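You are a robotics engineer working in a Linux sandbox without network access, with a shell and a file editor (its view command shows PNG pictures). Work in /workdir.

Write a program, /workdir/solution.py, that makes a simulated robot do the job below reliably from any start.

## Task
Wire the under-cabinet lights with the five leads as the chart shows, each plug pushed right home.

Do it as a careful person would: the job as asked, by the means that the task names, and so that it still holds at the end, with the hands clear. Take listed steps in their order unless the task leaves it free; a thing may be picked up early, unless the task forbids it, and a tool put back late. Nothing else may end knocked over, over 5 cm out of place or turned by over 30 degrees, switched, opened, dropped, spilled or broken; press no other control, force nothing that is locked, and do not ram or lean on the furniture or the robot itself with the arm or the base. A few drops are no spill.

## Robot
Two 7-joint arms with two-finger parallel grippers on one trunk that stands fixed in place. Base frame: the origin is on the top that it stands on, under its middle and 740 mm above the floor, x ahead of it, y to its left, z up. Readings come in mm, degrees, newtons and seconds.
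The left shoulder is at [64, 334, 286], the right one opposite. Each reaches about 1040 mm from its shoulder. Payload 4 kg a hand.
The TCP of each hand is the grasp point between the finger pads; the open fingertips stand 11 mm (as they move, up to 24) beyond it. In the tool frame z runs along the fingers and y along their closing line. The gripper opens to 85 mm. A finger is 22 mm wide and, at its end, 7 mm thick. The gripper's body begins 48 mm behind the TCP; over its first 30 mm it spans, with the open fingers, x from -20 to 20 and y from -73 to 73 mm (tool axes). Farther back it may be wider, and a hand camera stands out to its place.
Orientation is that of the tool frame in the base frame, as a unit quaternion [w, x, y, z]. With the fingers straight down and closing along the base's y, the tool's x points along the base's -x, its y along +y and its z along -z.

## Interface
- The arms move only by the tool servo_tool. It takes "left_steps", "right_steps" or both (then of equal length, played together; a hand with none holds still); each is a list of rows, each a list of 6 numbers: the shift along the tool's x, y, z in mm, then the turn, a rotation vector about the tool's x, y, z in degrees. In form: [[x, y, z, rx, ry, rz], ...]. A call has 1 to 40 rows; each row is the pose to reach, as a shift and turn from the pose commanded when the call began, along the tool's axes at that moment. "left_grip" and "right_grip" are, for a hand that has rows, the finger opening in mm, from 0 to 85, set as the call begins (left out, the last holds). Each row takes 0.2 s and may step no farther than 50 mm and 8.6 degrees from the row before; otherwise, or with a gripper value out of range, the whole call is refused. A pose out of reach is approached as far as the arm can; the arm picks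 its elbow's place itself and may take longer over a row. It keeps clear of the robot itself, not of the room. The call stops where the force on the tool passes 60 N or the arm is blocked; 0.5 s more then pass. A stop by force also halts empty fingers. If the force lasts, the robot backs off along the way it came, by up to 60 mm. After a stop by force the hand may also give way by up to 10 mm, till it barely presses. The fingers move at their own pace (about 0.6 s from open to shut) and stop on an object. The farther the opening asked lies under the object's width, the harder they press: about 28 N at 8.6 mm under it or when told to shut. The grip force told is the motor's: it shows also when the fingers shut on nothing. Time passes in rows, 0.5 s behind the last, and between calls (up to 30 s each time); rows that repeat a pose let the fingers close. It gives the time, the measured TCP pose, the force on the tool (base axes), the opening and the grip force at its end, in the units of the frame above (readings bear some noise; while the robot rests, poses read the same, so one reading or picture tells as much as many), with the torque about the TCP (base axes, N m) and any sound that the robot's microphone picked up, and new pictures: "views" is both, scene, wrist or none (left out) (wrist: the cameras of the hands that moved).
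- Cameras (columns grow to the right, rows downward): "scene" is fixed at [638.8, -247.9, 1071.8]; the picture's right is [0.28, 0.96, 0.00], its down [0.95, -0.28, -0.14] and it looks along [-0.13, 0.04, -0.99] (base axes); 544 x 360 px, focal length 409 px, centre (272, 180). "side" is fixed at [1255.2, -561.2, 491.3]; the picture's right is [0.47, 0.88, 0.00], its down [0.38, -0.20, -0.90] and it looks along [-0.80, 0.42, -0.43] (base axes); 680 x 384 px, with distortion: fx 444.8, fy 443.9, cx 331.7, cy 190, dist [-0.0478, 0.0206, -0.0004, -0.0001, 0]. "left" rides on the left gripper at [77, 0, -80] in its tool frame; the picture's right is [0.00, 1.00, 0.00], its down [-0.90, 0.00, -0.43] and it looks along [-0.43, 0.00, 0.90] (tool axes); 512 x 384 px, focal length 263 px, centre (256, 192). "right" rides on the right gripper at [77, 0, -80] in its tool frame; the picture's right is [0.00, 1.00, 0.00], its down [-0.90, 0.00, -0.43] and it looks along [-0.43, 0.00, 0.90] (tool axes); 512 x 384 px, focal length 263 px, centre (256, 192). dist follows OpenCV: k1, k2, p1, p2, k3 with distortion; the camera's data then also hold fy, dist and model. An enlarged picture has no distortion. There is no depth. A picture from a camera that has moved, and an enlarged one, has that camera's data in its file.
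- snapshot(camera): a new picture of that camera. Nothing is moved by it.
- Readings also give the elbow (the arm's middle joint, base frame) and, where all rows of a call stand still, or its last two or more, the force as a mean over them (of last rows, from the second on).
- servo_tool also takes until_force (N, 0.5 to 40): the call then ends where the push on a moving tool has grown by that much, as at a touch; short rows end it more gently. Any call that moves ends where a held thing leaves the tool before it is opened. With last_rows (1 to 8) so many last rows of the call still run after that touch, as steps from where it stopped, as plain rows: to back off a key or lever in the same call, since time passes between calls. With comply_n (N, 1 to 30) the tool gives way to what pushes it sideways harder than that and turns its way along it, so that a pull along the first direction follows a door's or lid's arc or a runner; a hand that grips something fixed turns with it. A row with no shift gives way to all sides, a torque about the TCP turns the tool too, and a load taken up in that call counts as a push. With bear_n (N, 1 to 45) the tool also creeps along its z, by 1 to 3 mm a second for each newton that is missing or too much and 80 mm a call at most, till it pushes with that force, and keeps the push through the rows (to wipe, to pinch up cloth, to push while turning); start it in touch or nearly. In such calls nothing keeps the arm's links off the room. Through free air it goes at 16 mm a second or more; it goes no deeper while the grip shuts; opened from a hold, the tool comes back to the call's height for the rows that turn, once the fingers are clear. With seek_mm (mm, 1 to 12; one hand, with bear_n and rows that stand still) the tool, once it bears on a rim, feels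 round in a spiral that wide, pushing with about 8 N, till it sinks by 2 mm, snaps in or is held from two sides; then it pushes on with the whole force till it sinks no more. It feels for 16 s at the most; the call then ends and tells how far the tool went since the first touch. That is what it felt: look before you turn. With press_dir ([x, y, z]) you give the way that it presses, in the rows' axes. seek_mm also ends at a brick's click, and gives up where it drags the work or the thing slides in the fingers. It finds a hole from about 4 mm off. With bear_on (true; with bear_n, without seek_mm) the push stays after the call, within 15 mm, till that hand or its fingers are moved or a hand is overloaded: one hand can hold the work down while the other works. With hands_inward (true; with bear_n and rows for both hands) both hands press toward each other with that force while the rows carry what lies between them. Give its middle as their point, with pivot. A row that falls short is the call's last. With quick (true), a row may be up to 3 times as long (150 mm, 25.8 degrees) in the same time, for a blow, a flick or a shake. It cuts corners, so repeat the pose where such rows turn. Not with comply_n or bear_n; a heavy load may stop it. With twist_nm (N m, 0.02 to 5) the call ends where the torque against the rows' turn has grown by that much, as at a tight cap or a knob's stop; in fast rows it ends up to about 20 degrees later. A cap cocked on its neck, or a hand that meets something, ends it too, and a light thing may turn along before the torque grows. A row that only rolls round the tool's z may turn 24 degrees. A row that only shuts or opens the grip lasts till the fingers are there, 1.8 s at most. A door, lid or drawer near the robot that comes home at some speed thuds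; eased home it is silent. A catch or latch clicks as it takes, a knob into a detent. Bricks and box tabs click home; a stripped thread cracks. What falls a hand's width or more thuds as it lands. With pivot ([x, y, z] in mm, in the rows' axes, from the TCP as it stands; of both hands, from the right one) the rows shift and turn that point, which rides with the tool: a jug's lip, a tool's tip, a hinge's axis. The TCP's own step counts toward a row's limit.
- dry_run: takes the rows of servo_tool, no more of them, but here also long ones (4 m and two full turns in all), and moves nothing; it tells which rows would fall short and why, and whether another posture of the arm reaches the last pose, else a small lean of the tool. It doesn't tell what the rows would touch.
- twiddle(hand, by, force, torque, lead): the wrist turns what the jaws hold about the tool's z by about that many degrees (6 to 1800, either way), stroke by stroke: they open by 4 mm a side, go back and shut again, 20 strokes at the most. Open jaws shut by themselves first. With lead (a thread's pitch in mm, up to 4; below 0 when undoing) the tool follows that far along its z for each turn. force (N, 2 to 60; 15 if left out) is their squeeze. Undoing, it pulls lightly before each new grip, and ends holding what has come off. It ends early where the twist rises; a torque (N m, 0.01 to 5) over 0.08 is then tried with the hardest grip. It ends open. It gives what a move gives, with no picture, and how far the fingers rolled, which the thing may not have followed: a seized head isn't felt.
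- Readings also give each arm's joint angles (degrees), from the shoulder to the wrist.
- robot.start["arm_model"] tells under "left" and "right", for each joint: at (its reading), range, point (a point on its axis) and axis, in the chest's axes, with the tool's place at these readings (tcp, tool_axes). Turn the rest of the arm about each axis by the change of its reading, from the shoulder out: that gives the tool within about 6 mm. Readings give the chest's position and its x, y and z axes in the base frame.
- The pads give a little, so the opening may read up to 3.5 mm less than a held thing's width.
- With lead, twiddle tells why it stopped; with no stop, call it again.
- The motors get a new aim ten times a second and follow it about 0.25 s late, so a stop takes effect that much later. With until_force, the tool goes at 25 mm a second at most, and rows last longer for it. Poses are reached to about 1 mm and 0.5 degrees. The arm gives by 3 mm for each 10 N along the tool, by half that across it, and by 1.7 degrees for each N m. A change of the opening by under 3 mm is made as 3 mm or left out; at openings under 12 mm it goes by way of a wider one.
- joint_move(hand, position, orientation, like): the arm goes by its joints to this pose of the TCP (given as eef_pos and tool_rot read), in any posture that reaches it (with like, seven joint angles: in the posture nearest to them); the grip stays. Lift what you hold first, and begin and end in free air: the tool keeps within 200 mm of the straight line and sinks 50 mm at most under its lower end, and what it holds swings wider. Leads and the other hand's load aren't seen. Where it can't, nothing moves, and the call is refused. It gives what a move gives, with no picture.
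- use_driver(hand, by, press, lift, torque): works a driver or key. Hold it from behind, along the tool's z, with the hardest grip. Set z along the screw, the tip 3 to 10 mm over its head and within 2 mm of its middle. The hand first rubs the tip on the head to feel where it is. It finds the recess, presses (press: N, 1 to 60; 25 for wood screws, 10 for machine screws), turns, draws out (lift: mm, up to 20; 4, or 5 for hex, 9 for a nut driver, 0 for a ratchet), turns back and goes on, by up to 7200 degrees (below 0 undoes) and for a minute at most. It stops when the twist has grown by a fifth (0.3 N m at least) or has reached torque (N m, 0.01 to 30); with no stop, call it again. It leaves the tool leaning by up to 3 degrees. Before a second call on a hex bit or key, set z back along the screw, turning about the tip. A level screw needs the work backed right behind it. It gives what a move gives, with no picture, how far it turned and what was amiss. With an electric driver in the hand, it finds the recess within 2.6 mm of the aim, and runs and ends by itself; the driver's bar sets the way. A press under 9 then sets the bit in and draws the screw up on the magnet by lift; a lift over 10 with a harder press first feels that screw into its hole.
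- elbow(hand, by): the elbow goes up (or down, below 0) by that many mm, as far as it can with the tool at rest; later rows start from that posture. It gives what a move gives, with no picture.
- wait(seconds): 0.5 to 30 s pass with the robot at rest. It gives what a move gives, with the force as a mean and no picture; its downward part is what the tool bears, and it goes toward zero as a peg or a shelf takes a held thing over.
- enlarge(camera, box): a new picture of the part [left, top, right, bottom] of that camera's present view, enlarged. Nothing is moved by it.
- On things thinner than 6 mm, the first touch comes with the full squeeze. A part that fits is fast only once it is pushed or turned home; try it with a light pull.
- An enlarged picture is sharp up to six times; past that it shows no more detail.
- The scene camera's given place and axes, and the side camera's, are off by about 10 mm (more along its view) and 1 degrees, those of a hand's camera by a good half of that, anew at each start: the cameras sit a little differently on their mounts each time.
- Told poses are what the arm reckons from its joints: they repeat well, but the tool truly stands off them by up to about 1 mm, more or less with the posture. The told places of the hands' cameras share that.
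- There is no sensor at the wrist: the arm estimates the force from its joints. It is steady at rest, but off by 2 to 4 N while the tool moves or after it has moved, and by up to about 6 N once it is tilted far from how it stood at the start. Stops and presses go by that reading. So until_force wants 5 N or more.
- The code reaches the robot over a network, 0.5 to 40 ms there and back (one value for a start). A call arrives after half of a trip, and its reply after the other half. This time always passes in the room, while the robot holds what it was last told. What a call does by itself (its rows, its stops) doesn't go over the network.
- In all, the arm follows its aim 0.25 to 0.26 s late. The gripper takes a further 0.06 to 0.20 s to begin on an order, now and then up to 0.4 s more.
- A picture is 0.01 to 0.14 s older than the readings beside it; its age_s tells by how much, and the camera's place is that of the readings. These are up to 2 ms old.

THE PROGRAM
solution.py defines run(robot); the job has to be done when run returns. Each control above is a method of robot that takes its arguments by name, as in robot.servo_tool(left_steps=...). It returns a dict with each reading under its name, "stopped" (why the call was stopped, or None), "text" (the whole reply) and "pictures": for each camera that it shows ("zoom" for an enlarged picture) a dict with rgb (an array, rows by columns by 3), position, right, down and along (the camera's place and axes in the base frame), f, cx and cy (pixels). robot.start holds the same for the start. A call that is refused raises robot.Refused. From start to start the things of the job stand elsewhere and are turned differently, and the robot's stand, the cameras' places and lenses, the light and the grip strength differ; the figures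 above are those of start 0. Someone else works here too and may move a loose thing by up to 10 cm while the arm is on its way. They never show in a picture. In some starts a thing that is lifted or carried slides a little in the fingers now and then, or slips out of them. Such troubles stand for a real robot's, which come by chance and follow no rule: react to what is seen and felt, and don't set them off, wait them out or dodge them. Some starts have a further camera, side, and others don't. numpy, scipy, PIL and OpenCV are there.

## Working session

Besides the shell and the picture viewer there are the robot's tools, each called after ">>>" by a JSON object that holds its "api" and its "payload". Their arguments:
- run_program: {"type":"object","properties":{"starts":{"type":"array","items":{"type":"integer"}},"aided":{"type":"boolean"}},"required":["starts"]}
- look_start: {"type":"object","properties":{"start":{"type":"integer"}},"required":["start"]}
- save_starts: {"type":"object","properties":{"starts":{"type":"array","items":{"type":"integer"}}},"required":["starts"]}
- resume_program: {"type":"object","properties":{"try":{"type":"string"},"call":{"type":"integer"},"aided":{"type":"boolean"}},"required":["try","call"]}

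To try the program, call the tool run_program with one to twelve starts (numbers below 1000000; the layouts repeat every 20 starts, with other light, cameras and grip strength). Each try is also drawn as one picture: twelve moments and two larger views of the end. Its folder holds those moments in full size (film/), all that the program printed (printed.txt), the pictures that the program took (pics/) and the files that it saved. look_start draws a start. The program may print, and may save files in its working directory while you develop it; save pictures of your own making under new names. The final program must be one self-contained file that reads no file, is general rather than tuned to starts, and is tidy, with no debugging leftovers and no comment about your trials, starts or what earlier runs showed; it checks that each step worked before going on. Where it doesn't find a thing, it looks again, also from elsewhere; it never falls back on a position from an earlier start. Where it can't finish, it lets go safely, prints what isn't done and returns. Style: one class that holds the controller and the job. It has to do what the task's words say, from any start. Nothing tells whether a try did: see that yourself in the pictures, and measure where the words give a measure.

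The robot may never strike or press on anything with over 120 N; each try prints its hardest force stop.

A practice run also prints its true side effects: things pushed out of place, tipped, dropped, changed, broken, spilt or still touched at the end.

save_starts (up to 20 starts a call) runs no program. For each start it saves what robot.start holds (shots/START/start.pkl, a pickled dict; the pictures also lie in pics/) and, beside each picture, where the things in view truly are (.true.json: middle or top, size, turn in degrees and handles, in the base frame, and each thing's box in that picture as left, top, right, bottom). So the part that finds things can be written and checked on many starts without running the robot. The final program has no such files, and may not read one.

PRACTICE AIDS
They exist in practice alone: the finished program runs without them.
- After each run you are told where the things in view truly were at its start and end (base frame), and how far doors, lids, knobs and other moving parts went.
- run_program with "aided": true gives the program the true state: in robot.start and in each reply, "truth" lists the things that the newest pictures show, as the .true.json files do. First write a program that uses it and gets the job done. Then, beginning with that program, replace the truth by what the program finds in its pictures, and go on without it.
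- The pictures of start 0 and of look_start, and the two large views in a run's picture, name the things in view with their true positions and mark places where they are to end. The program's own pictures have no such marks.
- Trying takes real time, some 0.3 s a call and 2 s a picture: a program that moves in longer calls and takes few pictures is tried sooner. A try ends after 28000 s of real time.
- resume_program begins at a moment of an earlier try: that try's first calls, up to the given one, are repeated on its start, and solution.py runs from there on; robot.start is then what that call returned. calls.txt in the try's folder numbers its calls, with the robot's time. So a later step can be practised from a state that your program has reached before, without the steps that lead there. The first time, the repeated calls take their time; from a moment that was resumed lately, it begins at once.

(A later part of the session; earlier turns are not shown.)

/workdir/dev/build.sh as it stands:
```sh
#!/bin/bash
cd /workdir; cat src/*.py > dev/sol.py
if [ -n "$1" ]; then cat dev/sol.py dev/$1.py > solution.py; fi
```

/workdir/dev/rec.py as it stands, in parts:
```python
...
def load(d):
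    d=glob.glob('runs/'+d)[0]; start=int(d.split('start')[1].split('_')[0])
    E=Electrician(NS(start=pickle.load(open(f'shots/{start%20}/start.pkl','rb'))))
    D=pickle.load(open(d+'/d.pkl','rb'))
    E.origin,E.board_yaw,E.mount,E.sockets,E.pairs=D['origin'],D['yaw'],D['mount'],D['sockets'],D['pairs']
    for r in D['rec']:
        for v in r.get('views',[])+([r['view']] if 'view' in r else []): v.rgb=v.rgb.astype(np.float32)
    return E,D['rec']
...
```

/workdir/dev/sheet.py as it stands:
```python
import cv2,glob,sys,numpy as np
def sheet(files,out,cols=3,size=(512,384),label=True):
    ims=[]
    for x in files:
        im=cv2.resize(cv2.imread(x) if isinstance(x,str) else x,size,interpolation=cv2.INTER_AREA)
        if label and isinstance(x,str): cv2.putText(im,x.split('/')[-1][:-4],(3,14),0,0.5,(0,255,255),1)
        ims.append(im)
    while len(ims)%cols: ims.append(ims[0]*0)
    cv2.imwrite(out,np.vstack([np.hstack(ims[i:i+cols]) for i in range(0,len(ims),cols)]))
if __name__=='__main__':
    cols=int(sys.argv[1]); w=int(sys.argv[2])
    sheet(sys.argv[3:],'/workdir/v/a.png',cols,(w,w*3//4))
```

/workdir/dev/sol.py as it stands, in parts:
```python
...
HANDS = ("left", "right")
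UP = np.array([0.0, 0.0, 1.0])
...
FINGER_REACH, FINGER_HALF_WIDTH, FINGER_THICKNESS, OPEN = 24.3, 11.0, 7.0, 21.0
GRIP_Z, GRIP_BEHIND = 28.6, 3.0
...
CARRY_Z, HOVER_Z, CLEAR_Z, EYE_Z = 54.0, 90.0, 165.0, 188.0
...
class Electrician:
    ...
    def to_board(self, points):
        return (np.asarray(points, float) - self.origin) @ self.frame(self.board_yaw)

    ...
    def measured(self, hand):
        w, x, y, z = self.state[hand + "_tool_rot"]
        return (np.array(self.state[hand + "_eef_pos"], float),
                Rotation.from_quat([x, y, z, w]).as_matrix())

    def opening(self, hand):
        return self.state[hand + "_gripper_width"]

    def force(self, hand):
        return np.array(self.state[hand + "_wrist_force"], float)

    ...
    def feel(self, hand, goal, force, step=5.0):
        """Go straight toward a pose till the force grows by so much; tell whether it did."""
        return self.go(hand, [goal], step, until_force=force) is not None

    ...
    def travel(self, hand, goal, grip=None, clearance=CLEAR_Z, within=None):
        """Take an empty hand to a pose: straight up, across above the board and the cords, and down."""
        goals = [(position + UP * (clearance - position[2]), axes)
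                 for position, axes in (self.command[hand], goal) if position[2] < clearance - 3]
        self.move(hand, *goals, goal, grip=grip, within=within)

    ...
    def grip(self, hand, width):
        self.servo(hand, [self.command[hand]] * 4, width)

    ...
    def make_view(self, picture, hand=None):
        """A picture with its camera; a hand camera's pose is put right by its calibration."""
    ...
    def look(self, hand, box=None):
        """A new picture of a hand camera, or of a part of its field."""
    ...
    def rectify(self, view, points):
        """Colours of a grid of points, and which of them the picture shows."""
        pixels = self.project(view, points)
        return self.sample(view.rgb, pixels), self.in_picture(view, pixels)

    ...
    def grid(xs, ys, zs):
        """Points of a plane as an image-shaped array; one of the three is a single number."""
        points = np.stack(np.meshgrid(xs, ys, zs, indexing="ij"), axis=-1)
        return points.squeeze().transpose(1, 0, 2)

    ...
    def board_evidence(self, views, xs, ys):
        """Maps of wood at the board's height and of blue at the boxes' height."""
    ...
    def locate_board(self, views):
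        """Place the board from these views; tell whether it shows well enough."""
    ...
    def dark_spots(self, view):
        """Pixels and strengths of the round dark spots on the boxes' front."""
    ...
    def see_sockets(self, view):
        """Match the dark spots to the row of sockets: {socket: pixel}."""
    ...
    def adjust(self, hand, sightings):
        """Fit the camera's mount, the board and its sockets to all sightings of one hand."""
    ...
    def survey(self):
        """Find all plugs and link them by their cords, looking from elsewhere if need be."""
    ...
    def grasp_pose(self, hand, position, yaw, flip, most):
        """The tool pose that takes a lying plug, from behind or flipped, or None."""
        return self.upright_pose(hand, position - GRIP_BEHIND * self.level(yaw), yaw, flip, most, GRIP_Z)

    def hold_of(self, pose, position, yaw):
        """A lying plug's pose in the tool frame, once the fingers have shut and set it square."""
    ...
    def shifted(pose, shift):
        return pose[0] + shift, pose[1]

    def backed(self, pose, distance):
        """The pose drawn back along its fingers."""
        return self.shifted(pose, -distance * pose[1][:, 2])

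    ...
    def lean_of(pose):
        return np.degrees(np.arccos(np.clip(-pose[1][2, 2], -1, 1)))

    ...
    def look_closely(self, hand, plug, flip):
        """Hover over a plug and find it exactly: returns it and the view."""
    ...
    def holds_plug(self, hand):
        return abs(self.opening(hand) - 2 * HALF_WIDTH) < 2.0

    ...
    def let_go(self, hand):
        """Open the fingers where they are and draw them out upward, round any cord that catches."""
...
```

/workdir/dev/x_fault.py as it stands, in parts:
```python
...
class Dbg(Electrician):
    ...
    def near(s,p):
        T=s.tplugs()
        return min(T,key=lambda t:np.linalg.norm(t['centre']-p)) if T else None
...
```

```bash
cd /workdir; python3 dev/anom.py '022_start212' | cut -c1-220; head -42 runs/022_start212/log.txt | cut -c1-200
```

```text
== runs/022_start212
  PICK right black [155, -89] flip False most 30
      NOTE drop
  PICK right black [155, -89] flip False most 30 > 3
      SETBACK 80 the plug has slipped out of the fingers
  PICK right red [-6, -171] flip False most 30
      NOTE slide [2.  0.4] -6
  PICK right red [-6, -171] flip False most 30 > 1
      SETBACK 100 the socket is out of reach
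      PUT [-4, -176]
  PICK right white [380, -59] flip False most 30
      NOTE drop
  PICK right white [380, -59] flip False most 30 > 6
      SETBACK 126 the plug has slipped out of the fingers
  PICK right white [326, -39] flip False most 30
      NOTE slide [ 3.6 -2.5] 4
  PICK right white [326, -39] flip False most 30 > 6
      HAND 227 pre true-model [ 4.1 -0.3 -1.8] dyaw 0 tilt 94 w 12.8
      SEEK
         # 234 ser['the right tool went since the first touch: [-0.8, 0.3, -0.1]', 'stopped in row 2 (right hand): it sank and bears again, or is held from two sides; the command
      PUSH True calls 17 depth/side/up [ 5.5 -0.4  1.2] ang 0.2
  PICK right white [428, -76] flip False most 30
      NOTE slide [-0.6  3.4] -8
  PICK right white [428, -76] flip False most 30 > 7
      SETBACK 266 the socket is out of reach
      PUT [428, -80]
  PICK right white [427, -79] flip False most 30
      NOTE slide [ 2.2 -1.9] -1
  PICK right white [427, -79] flip False most 30 > 7
      HAND 293 pre true-model [ 2.2 -0.2 -2. ] dyaw 0 tilt 89 w 12.8
      SEEK
         # 299 ser['the right tool went since the first touch: [-0.3, 2.6, 0.7]', 'stopped in row 2 (right hand): it sank and bears again, or is held from two sides; the commande
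      PUSH True calls 17 depth/side/up [ 7.5 -0.4  2.2] ang 0.1
  PICK right white [247, -85] flip False most 30
      NOTE slide [-2.1 -3.7] 4
  PICK right white [247, -85] flip False most 30 > 8
      HAND 337 pre true-model [-1.8  0.3 -4.3] dyaw 0 tilt 94 w 12.8
      SEEK
         # 344 ser['the right tool went since the first touch: [-2.5, 3.5, 3.0]', 'stopped in row 2 (right hand): it sank and bears again, or is held from two sides; the commande
      PUSH True calls 21 depth/side/up [11.4 -0.   3. ] ang 0.3
      GAP 8 2.6
  PICK right white [570, -78] flip False most 30
      SETBACK 416 the fingers shut on 0 mm, not on a plug
  PICK right white [576, -74] flip False most 30
         # 510 ser['stops so far: 1, the hardest at 60 N', 'stopped in row 1 (right hand): the force on the tool passed its limit at 60 N (the readings are from after the stop); 
      SETBACK 510 the fingers shut on 0 mm, not on a plug
      TUG 521 white [575, -75] False 
  PICK right white [575, -75] flip False most 30
      SETBACK 527 the fingers shut on 0 mm, not on a plug
      TUG 538 white [581, -72] False 
  PICK right white [581, -72] flip False most 30
      SETBACK 544 the fingers shut on 0 mm, not on a plug
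  PICK right white [590, -68] flip False most 30
      SETBACK 561 the fingers shut on 0 mm, not on a plug
      TUG 572 white [598, -65] False 
  PICK right white [598, -65] flip False most 30
      SETBACK 575 something lies too close to the white plug
      TUG 586 white [598, -65] False 
      SETBACK 589 something lies too close to the white plug
      TUG 600 white [597, -65] False 
  PICK right white [597, -65] flip False most 30
      SETBACK 603 something lies too close to the white plug
      TUG 614 white [614, -51] False 
  PICK right white [614, -51] flip False most 30
      HOVER 617 right white [615, -52] 32 score 0.65 err [ 0.   1.1 -0.5] 0 tilt 90 clutter 43 164
      SETBACK 617 something lies too close to the white plug
      TUG 628 white [597, -65] False 
  PICK right white [597, -65] flip False most 30
      SETBACK 631 something lies too close to the white plug
      TUG 642 white [614, -51] False 
  PICK right white [614, -51] flip False most 30
      HOVER 645 right white [615, -52] 32 score 0.66 err [ 0.2  1.9 -0.5] 0 tilt 90 clutter 43 164
      SETBACK 645 something lies too close to the white plug
      TUG 656 white [597, -65] False 
  PICK right white [597, -65] flip False most 30
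      SETBACK 659 something lies too close to the white plug
   # 1 servo left 14 {} [440.7, 152.8, 310.3] [-1.2, 0.2, -0.8] 85.3 [] J [29, 16, 6, 88, -2, 77, 67]
   # 2 servo right 18 {'right_grip': 21.0} [573.5, -73.3, 361.9] [-0.2, -0.4, -0.4] 20.8 [] J [29, 36, 15, 48, -17, 95, -108]
   # 4 servo right 20 {} [356.5, -626.8, 309.9] [-0.1, -0.6, 0.1] 20.8 [] J [-25, 16, 27, 88, -8, 77, -37]
   # 5 servo left 10 {'left_grip': 21.0} [529.1, -98.4, 114.6] [-1.3, 0.0, -0.5] 21.6 [] J [57, 70, 14, 28, 12, 97, 35]
   # 7 servo left 8 {'left_grip': 21.0} [616.0, -101.5, 148.5] [-0.7, 0.1, -2.6] 21.6 [] J [49, 65, 8, 31, 15, 84, 69]
   # 9 servo left 12 {'left_grip': 21.0} [475.9, -92.8, 140.2] [-1.5, -0.8, -2.1] 21.6 [] J [50, 68, 7, 24, 0, 109, 16]
   # 11 servo left 11 {'left_grip': 21.0} [379.7, -98.4, 115.6] [-2.1, -0.2, -2.1] 21.6 [] J [69, 64, 10, 46, 14, 100, 39]
   # 13 servo left 9 {'left_grip': 21.0} [384.7, -141.6, 108.9] [-1.6, -1.0, -2.2] 21.6 [] J [60, 68, 9, 31, -2, 105, 12]
   # 15 servo left 10 {'left_grip': 21.0} [482.4, -152.9, 124.1] [-2.3, -0.2, -1.6] 21.6 [] J [63, 70, 11, 27, 16, 98, 54]
   # 17 servo left 13 {} [423.6, 120.4, 310.1] [0.8, 0.0, -0.7] 21.6 [] J [37, 15, 9, 88, -3, 77, 60]
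   # 18 servo right 17 {'right_grip': 21.0} [540.8, -159.6, 116.8] [-0.6, 0.8, -0.7] 20.8 [] J [-2, 42, 2, 97, -49, 56, -51]
   # 20 servo right 6 {'right_grip': 21.0} [716.6, -150.6, 121.1] [-0.2, 1.2, -2.2] 20.8 [] J [3, 61, 7, 49, -42, 76, -74]
   # 22 servo right 8 {'right_grip': 21.0} [624.1, -155.3, 150.2] [-0.1, 1.5, -0.4] 20.8 [] J [18, 39, 18, 87, -40, 51, -96]
   # 24 servo right 12 {'right_grip': 21.0} [447.4, -160.0, 141.7] [0.2, 0.9, 0.1] 20.8 [] J [11, 32, 6, 101, -29, 60, -48]
   # 26 servo right 10 {'right_grip': 21.0} [350.8, -166.3, 116.6] [-0.4, 1.9, -2.0] 20.8 [] J [-5, 25, 0, 139, -73, 38, -28]
   # 28 servo right 8 {'right_grip': 21.0} [389.6, -149.2, 110.5] [-0.1, 2.1, -1.1] 20.8 [] J [6, 32, 2, 116, -41, 50, -40]
   # 30 servo right 11 {'right_grip': 21.0} [485.9, -158.2, 125.6] [-0.9, 1.9, -1.1] 20.8 [] J [8, 28, 6, 120, -64, 34, -61]
   # 32 servo right 11 {'right_grip': 21.0} [697.9, -157.6, 140.0] [-1.0, 1.2, 0.2] 20.8 [] J [5, 65, 8, 33, -33, 92, -67]
   # 34 servo left 2 {} [440.4, 152.9, 309.8] [0.2, -0.7, -1.2] 21.6 [] J [32, 15, 10, 88, -3, 77, 67]
   # 35 servo right 10 {'right_grip': 21.0} [573.2, -73.8, 362.3] [-0.3, 0.2, -1.5] 20.8 [] J [31, 36, 20, 48, -19, 96, -106]
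   # 37 servo right 20 {} [356.8, -627.4, 309.8] [-0.5, 0.0, 0.0] 20.8 [] J [-21, 16, 33, 89, -9, 77, -34]
   # 38 servo left 10 {'left_grip': 21.0} [530.8, -102.1, 114.9] [-1.4, 2.1, -2.8] 21.6 [] J [58, 71, 16, 27, 14, 98, 44]
   # 40 servo left 9 {'left_grip': 21.0} [619.3, -119.7, 147.7] [-1.3, 0.6, -1.7] 21.6 [] J [50, 67, 8, 27, 15, 85, 78]
   # 42 servo left 13 {'left_grip': 21.0} [451.2, -120.1, 140.9] [-1.1, 0.6, -1.6] 21.6 [] J [54, 68, 8, 25, 1, 107, 21]
   # 44 servo left 10 {'left_grip': 21.0} [354.2, -124.7, 115.9] [-1.3, -0.5, -2.1] 21.6 [] J [74, 64, 10, 47, 16, 97, 42]
   # 46 servo left 8 {'left_grip': 21.0} [399.9, -108.4, 109.5] [-1.4, -0.6, -2.2] 21.6 [] J [61, 69, 10, 33, 3, 107, 25]
   # 48 servo left 12 {} [398.7, -107.3, 192.3] [-0.4, -2.0, -2.1] 21.6 ['left hand out of reach, approached as far as the arm can: row 3 (row 3: joint 6 at its end (1 is at the shoulder); short by 8.
   # 49 servo left 9 {} [440.2, 152.7, 311.3] [0.0, -0.2, -1.2] 21.6 [] J [35, 16, 14, 88, -4, 77, 69]
   # 50 servo right 18 {'right_grip': 21.0} [546.9, -126.0, 116.3] [-1.0, 1.3, -0.5] 20.8 [] J [5, 39, 5, 104, -61, 48, -54]
   # 52 servo right 6 {'right_grip': 21.0} [721.7, -112.4, 120.2] [-0.8, 0.5, -0.7] 20.8 [] J [9, 57, 12, 59, -49, 65, -80]
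   # 54 servo right 9 {'right_grip': 21.0} [628.5, -113.0, 150.2] [-1.3, 0.4, -1.7] 20.8 [] J [29, 39, 26, 88, -44, 46, -109]
   # 56 servo right 12 {'right_grip': 21.0} [454.4, -123.4, 141.2] [0.3, 0.8, 0.3] 20.8 [] J [18, 32, 9, 103, -35, 56, -57]
   # 58 servo right 9 {'right_grip': 21.0} [362.9, -118.3, 117.6] [-0.9, 2.1, -0.1] 20.8 [] J [14, 22, 4, 137, -80, 30, -49]
   # 60 servo right 14 {'right_grip': 21.0} [549.4, -317.0, 425.8] [-1.0, 0.0, -0.1] 20.8 [] J [10, 26, 22, 52, -14, 104, -83]
SURVEY 67 looks 1 pairs ok True margin 32 min score 0.51 err 3
   # 68 dry_r right 5 {} None None None ['every row is in reach'] J []
PICK right black [155, -89] flip False most 30
   # 69 servo right 12 {'right_grip': 21.0} [433.4, -139.2, 107.6] [-1.8, 0.4, 0.5] 20.8 [] J [35, 30, 11, 109, -8, 42, -90]
HOVER 70 right black [155, -90] 18 score 0.89 err [ 0.2  0.7 -0.5] 0 tilt 90 clutter 0 0
   # 71 servo right 7 {'right_grip': 21.0} [455.7, -203.3, 89.7] [-0.2, -0.3, 0.9] 20.8 [] J [26, 32, 12, 110, -10, 39, -80]
   # 72 servo right 14 {'until_force': 8} [456.4, -202.8, 28.4] [-0.4, -0.3, -0.1] 20.8 [] J [24, 39, 10, 112, -13, 30, -78]
   # 73 servo right 4 {'right_grip': 0.0} [456.4, -202.8, 28.3] [-0.4, -0.3, -0.2] 12.8 [] J [24, 39, 10, 112, -13, 30, -78]
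```

View /workdir/runs/022_start212/film.png

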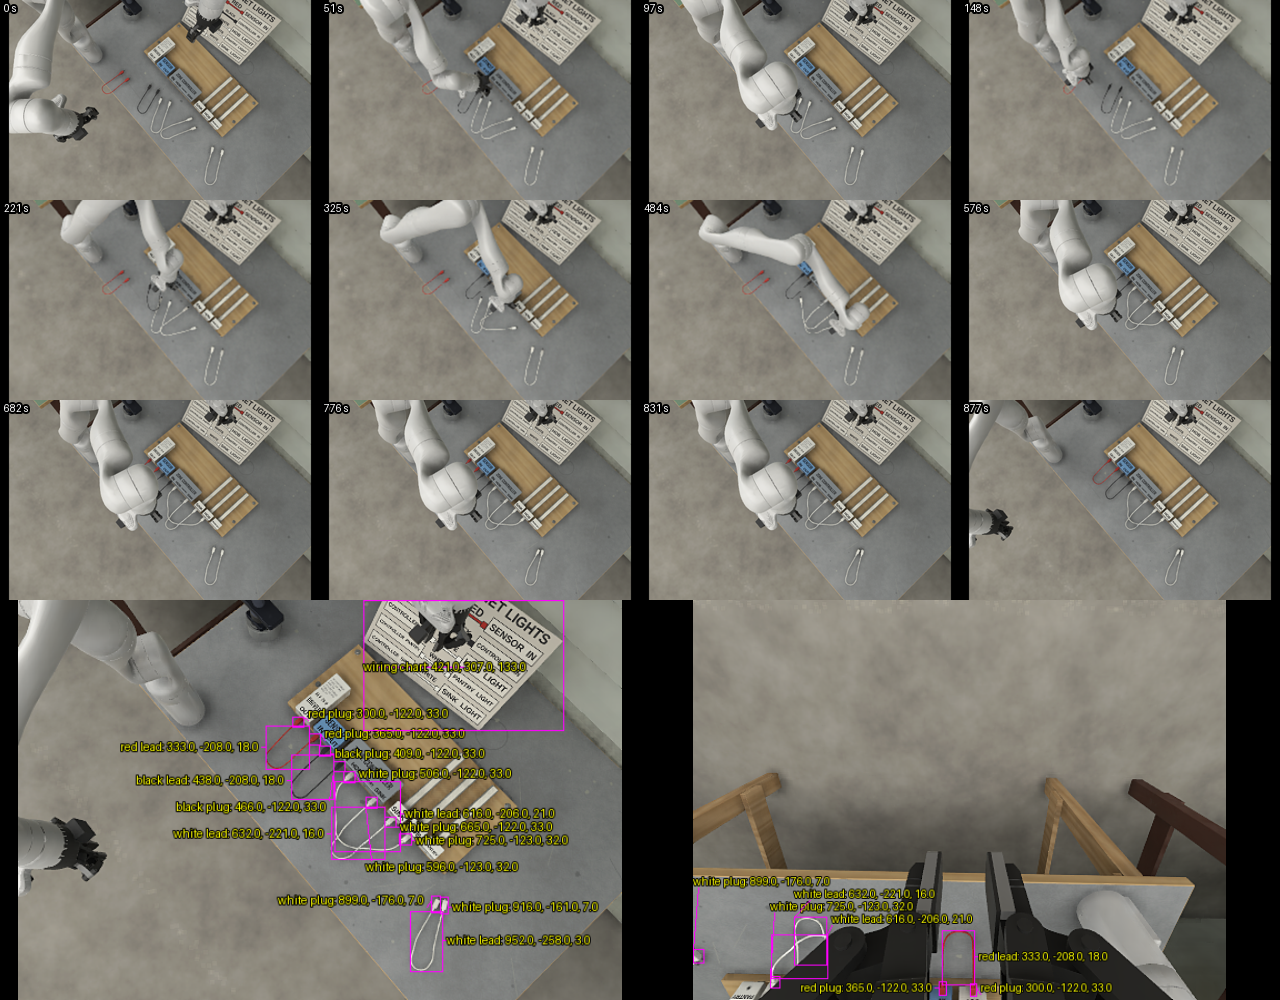

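```bash
cd /workdir && grep -E -A9 "^PICK right white \[(570|576|575), " runs/022_start212/log.txt | cut -c1-420; ls runs/022_start212/pics | head -30 | tr '\n' ' '
```

```text
PICK right white [570, -78] flip False most 30
   # 412 servo right 14 {'right_grip': 21.0} [811.6, -139.1, 98.9] [-0.4, -0.3, 0.3] 20.8 [] J [23, 70, 39, 31, -38, 72, -61]
HOVER 413 right white [571, -79] 31 score 0.81 err [ 0.2  0.2 -0.5] 0 tilt 90 clutter 0 0
   # 414 servo right 8 {'right_grip': 21.0} [845.9, -208.6, 87.3] [-1.0, 0.7, -1.1] 20.8 [] J [14, 69, 34, 37, -45, 63, -48]
   # 415 servo right 14 {'until_force': 8} [864.1, -196.5, 29.9] [-0.9, -0.4, 0.5] 20.8 [] J [13, 76, 33, 29, -45, 62, -52]
   # 416 servo right 4 {'right_grip': 0.0} [865.6, -196.2, 34.7] [-2.3, 0.0, 4.2] 0.0 [] J [13, 76, 33, 28, -45, 62, -52]
SETBACK 416 the fingers shut on 0 mm, not on a plug
   # 417 servo right 4 {'right_grip': 21.0} [865.6, -196.2, 34.9] [-0.7, -0.2, -0.4] 20.8 [] J [13, 76, 33, 29, -45, 62, -52]
   # 418 servo right 7 {'until_force': 7} [844.8, -209.5, 89.8] [-1.0, 1.0, -0.7] 20.8 [] J [14, 68, 32, 38, -44, 62, -48]
   # 419 servo right 8 {'until_force': 7} [845.1, -208.8, 165.1] [-1.8, -0.7, -0.9] 20.8 [] J [12, 65, 33, 30, -42, 72, -53]
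--
PICK right white [576, -74] flip False most 30
   # 506 servo right 14 {'right_grip': 21.0} [817.1, -132.6, 97.0] [-1.5, 1.1, 0.0] 20.8 [] J [24, 69, 37, 33, -36, 68, -64]
HOVER 507 right white [577, -76] 29 score 0.80 err [ 0.   0.4 -0.5] 0 tilt 90 clutter 0 0
   # 508 servo right 8 {'right_grip': 21.0} [850.9, -203.9, 87.7] [-1.4, 0.4, -0.2] 20.8 [] J [13, 69, 30, 34, -40, 63, -54]
   # 509 servo right 14 {'until_force': 8} [870.1, -192.9, 29.7] [-0.7, 1.4, 0.3] 20.8 [] J [12, 78, 29, 25, -40, 63, -57]
   # 510 servo right 4 {'right_grip': 0.0} [872.1, -192.0, 36.3] [-3.6, 0.6, 3.2] 0.0 ['stops so far: 1, the hardest at 60 N', 'stopped in row 1 (right hand): the force on the tool passed its limit at 60 N (the readings are from after the stop); the commanded pose is now the measured one'] J [12, 77, 29, 25, -40, 63, -57]
SETBACK 510 the fingers shut on 0 mm, not on a plug
   # 511 servo right 4 {'right_grip': 21.0} [871.0, -192.0, 32.9] [-1.8, -0.4, -0.4] 20.8 ['stops so far: 1, the hardest at 60 N'] J [12, 78, 29, 25, -40, 63, -57]
   # 512 servo right 6 {'until_force': 7} [852.8, -202.1, 86.2] [-1.1, 0.6, -0.5] 20.8 ['stops so far: 1, the hardest at 60 N'] J [13, 69, 29, 34, -39, 63, -54]
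   # 513 servo right 8 {'until_force': 7} [853.9, -202.8, 165.2] [-0.8, 1.1, 0.3] 20.8 ['stops so far: 1, the hardest at 60 N'] J [11, 67, 29, 24, -37, 73, -59]
--
PICK right white [575, -75] flip False most 30
   # 523 servo right 14 {'right_grip': 21.0} [819.3, -134.0, 99.9] [-0.8, 0.2, -0.5] 20.8 ['stops so far: 1, the hardest at 60 N'] J [20, 71, 32, 25, -30, 74, -67]
HOVER 524 right white [576, -77] 30 score 0.83 err [-0.1  0.  -0.5] 0 tilt 90 clutter 0 0
   # 525 servo right 8 {'right_grip': 21.0} [849.8, -204.4, 87.8] [-1.1, -0.5, -0.3] 20.8 ['stops so far: 1, the hardest at 60 N'] J [12, 69, 27, 34, -38, 63, -54]
   # 526 servo right 14 {'until_force': 8} [869.8, -193.8, 30.3] [-0.9, 0.2, 0.2] 20.8 ['stops so far: 1, the hardest at 60 N'] J [11, 78, 27, 24, -38, 63, -57]
   # 527 servo right 4 {'right_grip': 0.0} [870.9, -193.4, 34.7] [0.0, 1.0, 4.1] 0.0 ['stops so far: 1, the hardest at 60 N'] J [11, 77, 27, 24, -38, 63, -57]
SETBACK 527 the fingers shut on 0 mm, not on a plug
   # 528 servo right 4 {'right_grip': 21.0} [870.9, -193.4, 34.8] [0.3, 1.1, -0.2] 20.8 ['stops so far: 1, the hardest at 60 N'] J [11, 77, 27, 25, -38, 63, -57]
   # 529 servo right 7 {'until_force': 7} [849.7, -204.7, 90.6] [-1.2, 0.2, -1.1] 20.8 ['stops so far: 1, the hardest at 60 N'] J [12, 68, 26, 35, -37, 62, -54]
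   # 530 servo right 8 {'until_force': 7} [849.5, -205.0, 165.3] [-1.0, 0.5, -0.1] 20.8 ['stops so far: 1, the hardest at 60 N'] J [11, 66, 27, 27, -35, 72, -58]
000_left.json 000_left.png 000_right.json 000_right.png 000_scene.json 000_scene.png 000_side.json 000_side.png 004_right.json 004_right.png 008_left.json 008_left.png 010_left.json 010_left.png 013_left.json 013_left.png 015_left.json 015_left.png 018_left.json 018_left.png 020_left.json 020_left.png 024_right.json 024_right.png 027_right.json 027_right.png 029_right.json 029_right.png 032_right.json 032_right.png 
```

```bash
cd /workdir && cat dev/mkres.py dev/r_j.py; cat > dev/t_lean.py <<'EOF'
import sys,glob,re,numpy as np
for d in sorted(sum([glob.glob('runs/'+a) for a in sys.argv[1:]],[])):
    L=open(d+'/log.txt').read().split('\n'); hov=None
    pos=lambda l:np.array(eval(re.search(r'\} (\[.*?\])',l).group(1)))
    for i,l in enumerate(L):
        if l.startswith('HOVER'): hov=l
        if "_grip': 0.0}" in l and hov:
            j=i-1
            while 'until_force' in L[j]: j-=1
            if '#' not in L[j]: continue
            a,b,c=pos(L[j]),pos(L[i-1]),pos(l); v=b-a; lean=np.degrees(np.arctan2(np.hypot(*v[:2]),-v[2]))
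            if lean>5:
                import pickle; yaw=pickle.load(open(d+'/d.pkl','rb'))['yaw']+90+int(re.search(r'\] (-?\d+) score',hov).group(1))
                ax=np.array([np.cos(np.radians(yaw)),np.sin(np.radians(yaw)),0]); sd=np.array([-ax[1],ax[0],0])
                print(d[5:],l.split()[1],'roll %.0f pitch %.0f'%(np.degrees(np.arctan2(v@sd,-v[2])),np.degrees(np.arctan2(v@ax,-v[2]))),'z',b[2],'dz %.1f'%(c[2]-b[2]),re.search(r'\] (\[.*?\] \S+)',l).group(1),[x[:70] for x in L[i+1:i+4] if x.startswith(('HAND','SETB'))])
EOF
python3 dev/t_lean.py '017*' '018*' '020*' '021*' '022*'
```

```text
# usage: mkres.py run n [script]; resume at the last saved state <= n
import sys,pickle,base64,zlib,glob,os,json,numpy as np
run,n=sys.argv[1],int(sys.argv[2]); D=pickle.load(open(f'runs/{run}/d.pkl','rb')); start=int(run.split('start')[1].split('_')[0])
k=max(x for x in D['states'] if x<=n); st=D['states'][k]
if 'start' in D: S=D['start']
else:
    S=pickle.load(open(f'shots/{start%20}/start.pkl','rb')); S={a:b for a,b in S.items() if a not in('truth',)}
    S['pictures']={h:dict({a:np.array(b) for a,b in json.load(open(f'runs/{run}/pics/000_{h}.json')).items()},rgb=np.zeros((384,512,3),np.uint8)) for h in('left','right')}
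blob=base64.b64encode(zlib.compress(pickle.dumps((S,st)))).decode()
os.system('dev/build.sh x_job')
body=open(f'dev/{sys.argv[3]}.py').read() if len(sys.argv)>3 else 'def test(E): E.work()\n'
src=open('solution.py').read().replace("    E=Dbg(Spy(robot)); t=time.process_time()\n    try: E.work()",
f"""    import base64,zlib
    S,st=pickle.loads(zlib.decompress(base64.b64decode('{blob}')))
    R=Spy(robot); R.start=S; R.n={k}; E=Dbg(R); E.__dict__.update(st); E.state=robot.start; t=time.process_time()
    try: test(E)""")
open('solution.py','w').write(src+'\n'+body); print('resume at',k,sorted(D['states']))
def test(E):
    J=lambda t:print(t,np.round(E.state['right_joint angles']).astype(int).tolist(),E.state['right_elbow'],E.state['right_eef_pos'],E.state['time'])
    E.survey_views('right'); J('survey')
    h='right'; P,R=E.measured(h); co=E.arm_coordinates(h,(P,R)); az=co[1]
    like=[az,25,0,60,0,90,E.arm[h].roll_sign*(co[3]-180)]; print(np.round(like))
    try:
        E.state=E.robot.joint_move(hand=h,position=list(E.state[h+'_eef_pos']),orientation=list(E.state[h+'_tool_rot']),like=[float(x) for x in like]); J('jm'); print(E.state['text'][-150:])
    except E.robot.Refused as e: print('refused',e)
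    E.command[h]=E.measured(h)
    for r,z in((400,330),(420,300),(450,330)):
        sh=E.arm[h].shoulder; E.travel(h,(sh+r*E.level(-50)+UP*(z-sh[2]),E.tool_axes(90))); J((r,z))
    print(E.arm[h])
017_start41 197 roll 9 pitch 1 z 28.6 dz 0.7 [-0.2, 0.3, 0.8] 12.9 ['HAND 199 grip true-model [-0.5  0.  -0.2] dyaw -1 tilt 90 w 12.9']
017_start41 297 roll -12 pitch 0 z 29.1 dz 1.4 [0.3, -1.3, 2.3] 13.2 ['HAND 299 grip true-model [-0.1  0.6 -0.3] dyaw 0 tilt 90 w 13.2']
017_start42 240 roll -7 pitch -0 z 28.6 dz 0.9 [0.8, 0.4, 1.3] 13.6 ['HAND 242 grip true-model [-1.6  0.3  0.1] dyaw 0 tilt 90 w 13.6']
017_start45 312 roll -7 pitch 6 z 28.5 dz 0.3 [0.4, -1.9, 0.7] 12.9 ['HAND 314 grip true-model [0.6 0.7 0. ] dyaw 0 tilt 90 w 12.9']
017_start48 104 roll 7 pitch 0 z 28.5 dz 0.6 [-0.7, 0.1, -0.9] 12.8 ['HAND 106 grip true-model [-1.  -0.3  0.1] dyaw 0 tilt 90 w 12.8']
017_start48 319 roll -18 pitch 6 z 30.9 dz 1.2 [1.2, 0.7, -1.3] 14.0 ['HAND 321 grip true-model [-1.1  1.6 -0.7] dyaw 0 tilt 90 w 14.0']
017_start57 101 roll 6 pitch 1 z 28.4 dz 0.3 [-0.4, 1.1, 0.6] 13.3 ['HAND 103 grip true-model [ 0.5 -0.2  0.1] dyaw 0 tilt 90 w 13.3']
017_start59 349 roll -12 pitch 0 z 28.6 dz 0.9 [1.0, -1.6, 2.0] 13.7 ['HAND 351 grip true-model [ 0.2  0.9 -0.2] dyaw 0 tilt 90 w 13.7']
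018_start44 272 roll 6 pitch 0 z 28.7 dz 0.1 [-1.2, -0.3, 0.3] 13.2 ['HAND 274 grip true-model [-0.7  0.1  0. ] dyaw 0 tilt 90 w 13.2']
018_start44 304 roll -6 pitch 3 z 28.1 dz 0.4 [-0.3, -0.1, 1.0] 13.2 ['HAND 306 grip true-model [-0.9 -0.3 -0. ] dyaw 1 tilt 90 w 13.2']
018_start44 336 roll -0 pitch 8 z 27.8 dz 0.2 [-0.5, -1.1, 0.3] 12.9 ['HAND 338 grip true-model [-0.2 -0.4  0.5] dyaw 0 tilt 90 w 12.9']
018_start46 193 roll 6 pitch 1 z 27.0 dz 0.0 [-0.3, -0.3, 2.3] 13.1 ['HAND 195 grip true-model [-1.7 -0.7  0.1] dyaw 0 tilt 90 w 12.8']
018_start48 171 roll 6 pitch -0 z 29.0 dz 0.0 [0.9, 0.7, -3.6] 12.8 ['HAND 173 grip true-model [-0.7 -0.1  0.1] dyaw -1 tilt 90 w 12.8']
018_start48 303 roll -18 pitch 0 z 29.8 dz 2.0 [1.0, 0.7, -0.3] 13.6 ['HAND 305 grip true-model [-0.2  1.  -0.5] dyaw 0 tilt 90 w 13.6']
018_start48 336 roll 0 pitch 13 z 27.9 dz 0.1 [1.0, -0.7, -2.2] 12.8 ['HAND 338 grip true-model [-0.5 -0.4  0.5] dyaw 0 tilt 90 w 12.8']
018_start50 42 roll 5 pitch -0 z 29.4 dz 0.1 [-2.2, 2.1, 1.4] 12.8 ['HAND 44 grip true-model [ 0.5 -0.4  0.1] dyaw 0 tilt 90 w 12.8']
018_start50 73 roll 9 pitch 0 z 28.1 dz 0.7 [-1.0, 1.1, 2.8] 13.1 ['HAND 75 grip true-model [-0.  -0.6  0.1] dyaw 0 tilt 90 w 12.8']
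018_start50 324 roll -6 pitch 6 z 27.9 dz 0.2 [-1.7, -0.1, 2.0] 13.1 ['HAND 326 grip true-model [ 1.3 -0.4  0. ] dyaw 1 tilt 90 w 13.1']
020_start52 39 roll 6 pitch 0 z 28.3 dz 0.1 [-1.0, -0.2, 1.1] 13.7 ['HAND 41 grip true-model [-0.6  0.7 -0.1] dyaw 0 tilt 90 w 13.7']
020_start52 342 roll -21 pitch 1 z 30.7 dz 0.5 [-2.5, 0.0, 1.4] 14.1 ['HAND 344 grip true-model [0.9 1.9 0. ] dyaw 0 tilt 90 w 14.1']
020_start53 344 roll 6 pitch -0 z 27.9 dz 0.2 [0.2, 0.1, 1.3] 13.3 ['HAND 346 grip true-model [-0.  -0.2  0.1] dyaw -1 tilt 90 w 12.8']
020_start53 470 roll -15 pitch 6 z 29.6 dz 1.3 [-1.1, 0.0, 2.2] 13.6 ['HAND 472 grip true-model [ 0.4  0.8 -0.5] dyaw 1 tilt 90 w 13.6']
020_start54 41 roll 9 pitch 1 z 28.8 dz 0.2 [0.5, 0.7, 1.7] 13.2 ['HAND 43 grip true-model [-0.9 -1.4  0. ] dyaw 0 tilt 90 w 13.2']
020_start54 396 roll -6 pitch 1 z 28.9 dz 0.3 [-0.8, 0.1, 0.1] 13.6 ['HAND 398 grip true-model [ 0.1 -0.3  0.1] dyaw 0 tilt 90 w 13.6']
020_start54 433 roll 1 pitch 7 z 28.7 dz 0.4 [0.1, -1.4, 0.1] 12.7 ['HAND 435 grip true-model [1.1 0.1 0.5] dyaw 1 tilt 90 w 12.7']
020_start54 479 roll -1 pitch 8 z 54.0 dz 0.3 [2.0, 0.6, 0.0] 13.2 []
020_start54 501 roll -1 pitch 8 z 54.7 dz 0.2 [1.9, -0.5, -0.3] 13.2 []
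020_start56 154 roll 5 pitch 0 z 28.4 dz 0.2 [-0.1, 0.0, 2.8] 13.3 ['HAND 156 grip true-model [-1.  -0.1  0.1] dyaw 0 tilt 90 w 13.3']
020_start60 39 roll 6 pitch -0 z 28.1 dz 0.5 [0.2, 2.0, 0.8] 12.9 ['HAND 41 grip true-model [-0.3 -1.3  0.2] dyaw 0 tilt 90 w 12.9']
020_start60 76 roll 9 pitch 1 z 28.1 dz 0.9 [1.9, 0.1, 3.7] 12.9 ['HAND 78 grip true-model [-0.4 -1.1  0.1] dyaw 0 tilt 90 w 12.9']
021_start126 217 roll 5 pitch -1 z 28.6 dz 0.0 [-0.8, 1.6, -0.5] 13.6 ['HAND 219 grip true-model [0.2 0.1 0. ] dyaw 0 tilt 90 w 13.6']
021_start53 39 roll 5 pitch 0 z 28.6 dz 0.3 [0.4, 0.2, 0.8] 12.8 ['HAND 41 grip true-model [0.3 0.7 0.1] dyaw 0 tilt 90 w 13.3']
021_start53 311 roll -15 pitch 6 z 31.0 dz 0.4 [2.1, -0.1, 0.3] 13.9 ['HAND 313 grip true-model [ 0.3  1.3 -0.2] dyaw 1 tilt 90 w 13.9']
021_start54 41 roll 9 pitch 0 z 27.7 dz 0.4 [-0.2, 0.7, 1.5] 12.7 ['HAND 43 grip true-model [-0.8 -1.4  0.1] dyaw 1 tilt 90 w 12.7']
021_start54 386 roll -6 pitch -1 z 28.7 dz 0.3 [-1.6, 0.0, 0.6] 13.2 ['HAND 388 grip true-model [ 0.3 -0.3  0. ] dyaw 0 tilt 90 w 13.2']
021_start54 424 roll 1 pitch 5 z 28.1 dz 0.1 [0.5, 0.4, -0.2] 12.7 ['HAND 426 grip true-model [ 1.2 -0.3  0.5] dyaw 0 tilt 90 w 12.7']
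021_start56 76 roll 5 pitch -0 z 28.3 dz 0.3 [0.9, -0.6, 3.0] 13.3 ['HAND 78 grip true-model [-0.8  0.1  0.1] dyaw 0 tilt 90 w 13.3']
022_start200 45 roll 180 pitch 180 z 75.8 dz -0.1 [-0.3, 0.5, 1.3] 0.0 ['SETBACK 46 the plug has slipped out of the fingers']
022_start200 63 roll 6 pitch 0 z 28.0 dz 0.4 [-2.5, 1.5, 2.1] 13.2 ['HAND 65 grip true-model [ 0.1 -0.1  0.1] dyaw 0 tilt 90 w 12.8']
022_start200 448 roll 9 pitch 1 z 28.7 dz 0.5 [-0.1, -0.4, 4.0] 13.6 ['HAND 450 grip true-model [ 0.4 -0.8  0. ] dyaw 0 tilt 90 w 13.6']
022_start200 491 roll 180 pitch 180 z 72.3 dz 0.0 [-1.3, 2.0, 0.8] 0.0 ['SETBACK 492 the plug has slipped out of the fingers']
022_start201 207 roll 10 pitch 0 z 28.3 dz 0.4 [0.7, 0.7, 3.2] 13.7 ['HAND 209 grip true-model [-0.4 -0.4 -0.2] dyaw 0 tilt 90 w 13.7']
022_start201 408 roll -12 pitch -0 z 29.5 dz 0.4 [1.6, 2.2, 3.3] 13.7 ['HAND 410 grip true-model [-0.6  0.4 -0.4] dyaw 0 tilt 90 w 13.7']
022_start207 45 roll 180 pitch 180 z 75.7 dz 0.0 [0.3, 1.9, -1.8] 0.0 ['SETBACK 46 the plug has slipped out of the fingers']
022_start207 213 roll 180 pitch 180 z 66.4 dz 0.0 [0.4, 3.4, -1.8] 0.0 ['SETBACK 214 the plug has slipped out of the fingers']
022_start212 79 roll 180 pitch 180 z 76.3 dz 0.0 [-1.4, -0.4, -0.5] 0.0 ['SETBACK 80 the plug has slipped out of the fingers']
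022_start212 97 roll 6 pitch 0 z 27.8 dz 0.2 [0.2, 0.5, 0.9] 12.8 ['HAND 99 grip true-model [-0.2  0.1  0.1] dyaw 0 tilt 90 w 12.8']
022_start212 125 roll 180 pitch 180 z 70.3 dz 0.0 [-0.2, 0.1, 0.1] 0.0 ['SETBACK 126 the plug has slipped out of the fingers']
022_start212 416 roll -21 pitch 1 z 29.9 dz 4.8 [-2.3, 0.0, 4.2] 0.0 ['SETBACK 416 the fingers shut on 0 mm, not on a plug']
022_start212 433 roll 5 pitch 0 z 27.7 dz 0.2 [-0.1, 0.0, 1.9] 12.8 ['HAND 435 grip true-model [0.  0.5 0. ] dyaw 0 tilt 90 w 13.2']
022_start212 510 roll -21 pitch 0 z 29.7 dz 6.6 [-3.6, 0.6, 3.2] 0.0 ['SETBACK 510 the fingers shut on 0 mm, not on a plug']
022_start212 527 roll -21 pitch -1 z 30.3 dz 4.4 [0.0, 1.0, 4.1] 0.0 ['SETBACK 527 the fingers shut on 0 mm, not on a plug']
022_start212 544 roll -24 pitch 0 z 30.8 dz 3.3 [-1.1, 0.8, 3.0] 0.0 ['SETBACK 544 the fingers shut on 0 mm, not on a plug']
022_start212 561 roll -23 pitch 1 z 30.5 dz 3.7 [-2.4, -0.4, 2.9] 0.0 ['SETBACK 561 the fingers shut on 0 mm, not on a plug']
```

```bash
cd /workdir && cat > dev/r_g.py <<'EOF'
def test(E):
    h='right'; E.survey()
    far=sorted([p for p in E.plugs if p.socket is None and p.colour=='white'],key=lambda p:E.to_board(p.position)[0])[-2:]
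    for which,pre,F in((0,17.5,8),(0,21,12),(0,17.5,15),(1,19,12),(1,21,15),(0,21,8)):
        known=far[which]
        try:
            plug,plan=E.look_closely(h,known,False); pose=E.grasp_pose(h,plug.position,plug.yaw,False,48)
            E.travel(h,E.backed(pose,HOVER_Z-GRIP_Z),grip=OPEN,within=1.6); E.feel(h,pose,8); z0=E.measured(h)[0][2]
            if pre<21: E.grip(h,pre)
            E.feel(h,E.backed(pose,-12),F,1.5); z1=E.measured(h)[0][2]; f1=E.force(h)
            E.grip(h,0); z2=E.measured(h)[0][2]; w=E.opening(h); f2=E.force(h)
            msg=f'{which} pre {pre} F {F} lean {E.lean_of(pose):.0f} z {z0:.1f} {z1:.1f} {z2:.1f} f {f1} {f2} w {w}'
            if E.holds_plug(h):
                g=E.measured(h); E.feel(h,E.shifted(pose,-16*UP),25,2.0); z3=E.measured(h)[0][2]
                pressed=E.shifted(g,(E.measured(h)[0]-g[0])*UP); hold=E.hold_of(pressed,plug.position,plug.yaw)
                E.feel(h,E.shifted(pose,20*UP),10); P,R=E.measured(h); E.look(h); wpos=P+R@hold[0]; t=E.near(wpos)
                msg+=f' z3 {z3:.1f} w {E.opening(h)} true-in-tool {(R.T@(t["centre"]-P)).round(1)} model {hold[0].round(1)} tilt {t["tilt"]}'
                E.feel(h,pose,8)
            print(msg); E.let_go(h); known.position,known.yaw=plug.position,plug.yaw
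        except Setback as e: print(which,e); E.let_go(h)
EOF
python3 dev/mkres.py 022_start212 411 r_g
```

```text
resume at 402 [59, 83, 105, 129, 166, 204, 249, 271, 315, 363, 402, 419, 456, 496, 513, 530, 547, 564, 578, 592, 606, 620, 634, 648]
```

>>> {"api": "resume_program", "payload": {"try": "022_start212", "call": 402, "aided": true}}

```text
start 212: the program ran to its end; ended at 674 s after 66 calls; force stops 0; side effects: none; picture: runs/023_start212/film.png
truly, at the start (base frame, mm): red lead middle [264.0, -368.0, 3.0]; red plug middle [243.0, -279.0, 7.0], turned -3.0 degrees; red plug middle [295.0, -282.0, 7.0], turned -3.0 degrees; black lead middle [459.0, -291.0, 3.0]; black plug middle [407.0, -216.0, 7.0], turned 18.0 degrees; black plug middle [456.0, -200.0, 7.0], turned 18.0 degrees; white lead middle [574.0, -296.0, 3.0]; white plug middle [503.0, -220.0, 7.0], turned 29.0 degrees; white plug middle [548.0, -195.0, 7.0], turned 29.0 degrees; white lead middle [669.0, -273.0, 3.0]; white plug middle [681.0, -169.0, 7.0], turned -21.0 degrees; white plug middle [729.0, -188.0, 7.0], turned -21.0 degrees; white lead middle [947.0, -260.0, 3.0]; white plug middle [871.0, -189.0, 7.0], turned 32.0 degrees; white plug middle [916.0, -161.0, 7.0], turned 32.0 degrees; wiring chart middle [421.0, 307.0, 133.0], turned 8.0 degrees
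truly, at the end (base frame, mm): red lead middle [266.0, -369.0, 3.0]; red plug middle [243.0, -279.0, 7.0], turned -3.0 degrees; red plug middle [296.0, -284.0, 7.0], turned -2.0 degrees; black lead middle [438.0, -208.0, 18.0]; black plug middle [409.0, -122.0, 33.0], turned 0.0 degrees; black plug middle [466.0, -122.0, 33.0], turned 0.0 degrees; white lead middle [616.0, -206.0, 21.0]; white plug middle [506.0, -122.0, 33.0], turned 0.0 degrees; white plug middle [725.0, -123.0, 32.0], turned 0.0 degrees; white lead middle [632.0, -221.0, 16.0]; white plug middle [596.0, -123.0, 32.0], turned 0.0 degrees; white plug middle [665.0, -122.0, 33.0], turned 0.0 degrees; white lead middle [953.0, -257.0, 3.0]; white plug middle [875.0, -185.0, 7.0], turned 31.0 degrees; white plug middle [940.0, -150.0, 7.0], turned 23.0 degrees; wiring chart middle [421.0, 307.0, 133.0], turned 8.0 degrees
0 pre 17.5 F 8 lean 21 z 29.9 27.7 27.8 f [-1.2 -0.2  1.7] [-0.5 -0.2  0.4] w 18.5
0 pre 21 F 12 lean 21 z 29.8 28.1 27.5 f [-7.6 -1.1 10.3] [-6.3 -0.8  9.3] w 15.1
0 pre 17.5 F 15 lean 21 z 30.4 27.9 27.6 f [-6.6 -1.4  8.9] [-5.4 -1.6  9.2] w 15.1
1 pre 19 F 12 lean 30 z 29.1 28.2 23.1 f [-6.1 -0.2  7. ] [-2.4  1.   3.7] w 0.0
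1 the white plug does not lie as it seemed to
0 pre 21 F 8 lean 21 z 29.7 28.2 30.3 f [-1.  -0.4  0. ] [ 0.4 -0.7  2.8] w 13.7 z3 30.2 w 13.7 true-in-tool [-2.8  0.4 23.9] model [-3.4  0.  23.8] tilt 90
TRUE [(-1, -1), (2, 3), (4, 8), (6, 7), (-1, -1)] seated 6 t 674 cpu 3 {}
```

```bash
cd /workdir && cat > dev/t_loc.py <<'EOF'
from rec import *
import json
def pic(f):
    d={k:(np.array(v) if isinstance(v,list) else v) for k,v in json.load(open(f+'.json')).items()}; d['rgb']=cv2.imread(f+'.png')[...,::-1]; return d
if __name__=='__main__':
    E,R=load(sys.argv[1]); true=E.origin,E.board_yaw; E.mount={h:np.zeros(6) for h in HANDS}; d='runs/'+sys.argv[1]+'/pics/'
    F=sorted(glob.glob(d+'*.png')); print([f[-14:] for f in F[:30]])
    for f in sys.argv[2:]:
        v=E.make_view(pic(d+f)); print(f,E.locate_board([v]),E.origin,E.board_yaw,true)
    xs,ys=np.arange(100,1000,1.5),np.arange(300,-300,-1.5); w,b=E.board_evidence([v],xs,ys); rgb,_=E.rectify(v,E.grid(xs,ys,20.))
    cv2.imwrite('v/a.png',np.hstack([rgb[...,::-1],np.dstack([b,w,w])*255]))
EOF
python3 dev/t_loc.py 022_start212 004_right
```

```text
['s/000_left.png', '/000_right.png', '/000_scene.png', 's/000_side.png', '/004_right.png', 's/008_left.png', 's/010_left.png', 's/013_left.png', 's/015_left.png', 's/018_left.png', 's/020_left.png', '/024_right.png', '/027_right.png', '/029_right.png', '/032_right.png', '/034_right.png', '/036_right.png', '/039_right.png', '/041_right.png', '/045_right.png', 's/049_left.png', 's/051_left.png', 's/054_left.png', 's/056_left.png', 's/058_left.png', '/064_right.png', '/066_right.png', '/068_right.png', '/071_right.png', '/073_right.png']
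004_right True [ 296.18741114 -101.13286081    0.        ] 0.5 (array([ 299.67485031, -110.47776632,    0.        ]), np.float64(0.0926590574745888))[ WARN:0@1.633] global loadsave.cpp:1063 imwrite_ Unsupported depth image for selected encoder is fallbacked to CV_8U.
```

```bash
cd /workdir && cat > dev/t_cal.py <<'EOF'
from t_loc import *
E,R=load(sys.argv[1]); true=E.origin,E.board_yaw,E.sockets; E.mount={h:np.zeros(6) for h in HANDS}; E.sockets={}; d='runs/'+sys.argv[1]+'/pics/'
E.locate_board([E.make_view(pic(d+sys.argv[2]))]); S={h:[] for h in HANDS}; ims=[]
for f in sys.argv[3:]:
    h=f.split('_')[1]; v=E.make_view(pic(d+f),h); sp=E.dark_spots(v); found=E.see_sockets(v); im=bgr(v)
    for x in sp: cv2.circle(im,(int(x[0]),int(x[1])),6,(0,255,255),1)
    for k,x in found.items(): cv2.putText(im,str(k),(int(x[0])-4,int(x[1])+20),0,.5,(0,0,255),2)
    err=None
    if found: S[h].append((v,found)); err=E.adjust(h,S[h])
    print(f,len(sp),sorted(found),err and round(err,2),E.origin.round(1),round(E.board_yaw,2),E.mount[h].round(1)); ims.append(im)
print(true[:2]); sheet(ims[:6],'v/a.png',3,(512,384))
EOF
python3 dev/t_cal.py 022_start212 004_right 008_left 010_left 013_left 015_left 018_left 020_left 024_right 027_right 029_right
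```

```text
008_left 9 [] None [ 296.2 -101.1    0. ] 0.5 [0. 0. 0. 0. 0. 0.]
010_left 17 [6, 7, 8, 9] 0.06 [322.8 -85.    0. ] 0.21 [ 0.3 -1.7 30.8 -0.2 -0.4 -0.4]
013_left 13 [] None [322.8 -85.    0. ] 0.21 [ 0.3 -1.7 30.8 -0.2 -0.4 -0.4]
015_left 13 [0, 1, 2, 3, 4] 0.06 [ 291.2 -154.9    0. ] 2.29 [  3.3  30.7 -16.7  20.7   0.8  -5.5]
018_left 6 [] None [ 291.2 -154.9    0. ] 2.29 [  3.3  30.7 -16.7  20.7   0.8  -5.5]
020_left 7 [] None [ 291.2 -154.9    0. ] 2.29 [  3.3  30.7 -16.7  20.7   0.8  -5.5]
024_right 0 [] None [ 291.2 -154.9    0. ] 2.29 [0. 0. 0. 0. 0. 0.]
027_right 0 [] None [ 291.2 -154.9    0. ] 2.29 [0. 0. 0. 0. 0. 0.]
029_right 0 [] None [ 291.2 -154.9    0. ] 2.29 [0. 0. 0. 0. 0. 0.]
(array([ 299.67485031, -110.47776632,    0.        ]), np.float64(0.0926590574745888))
```

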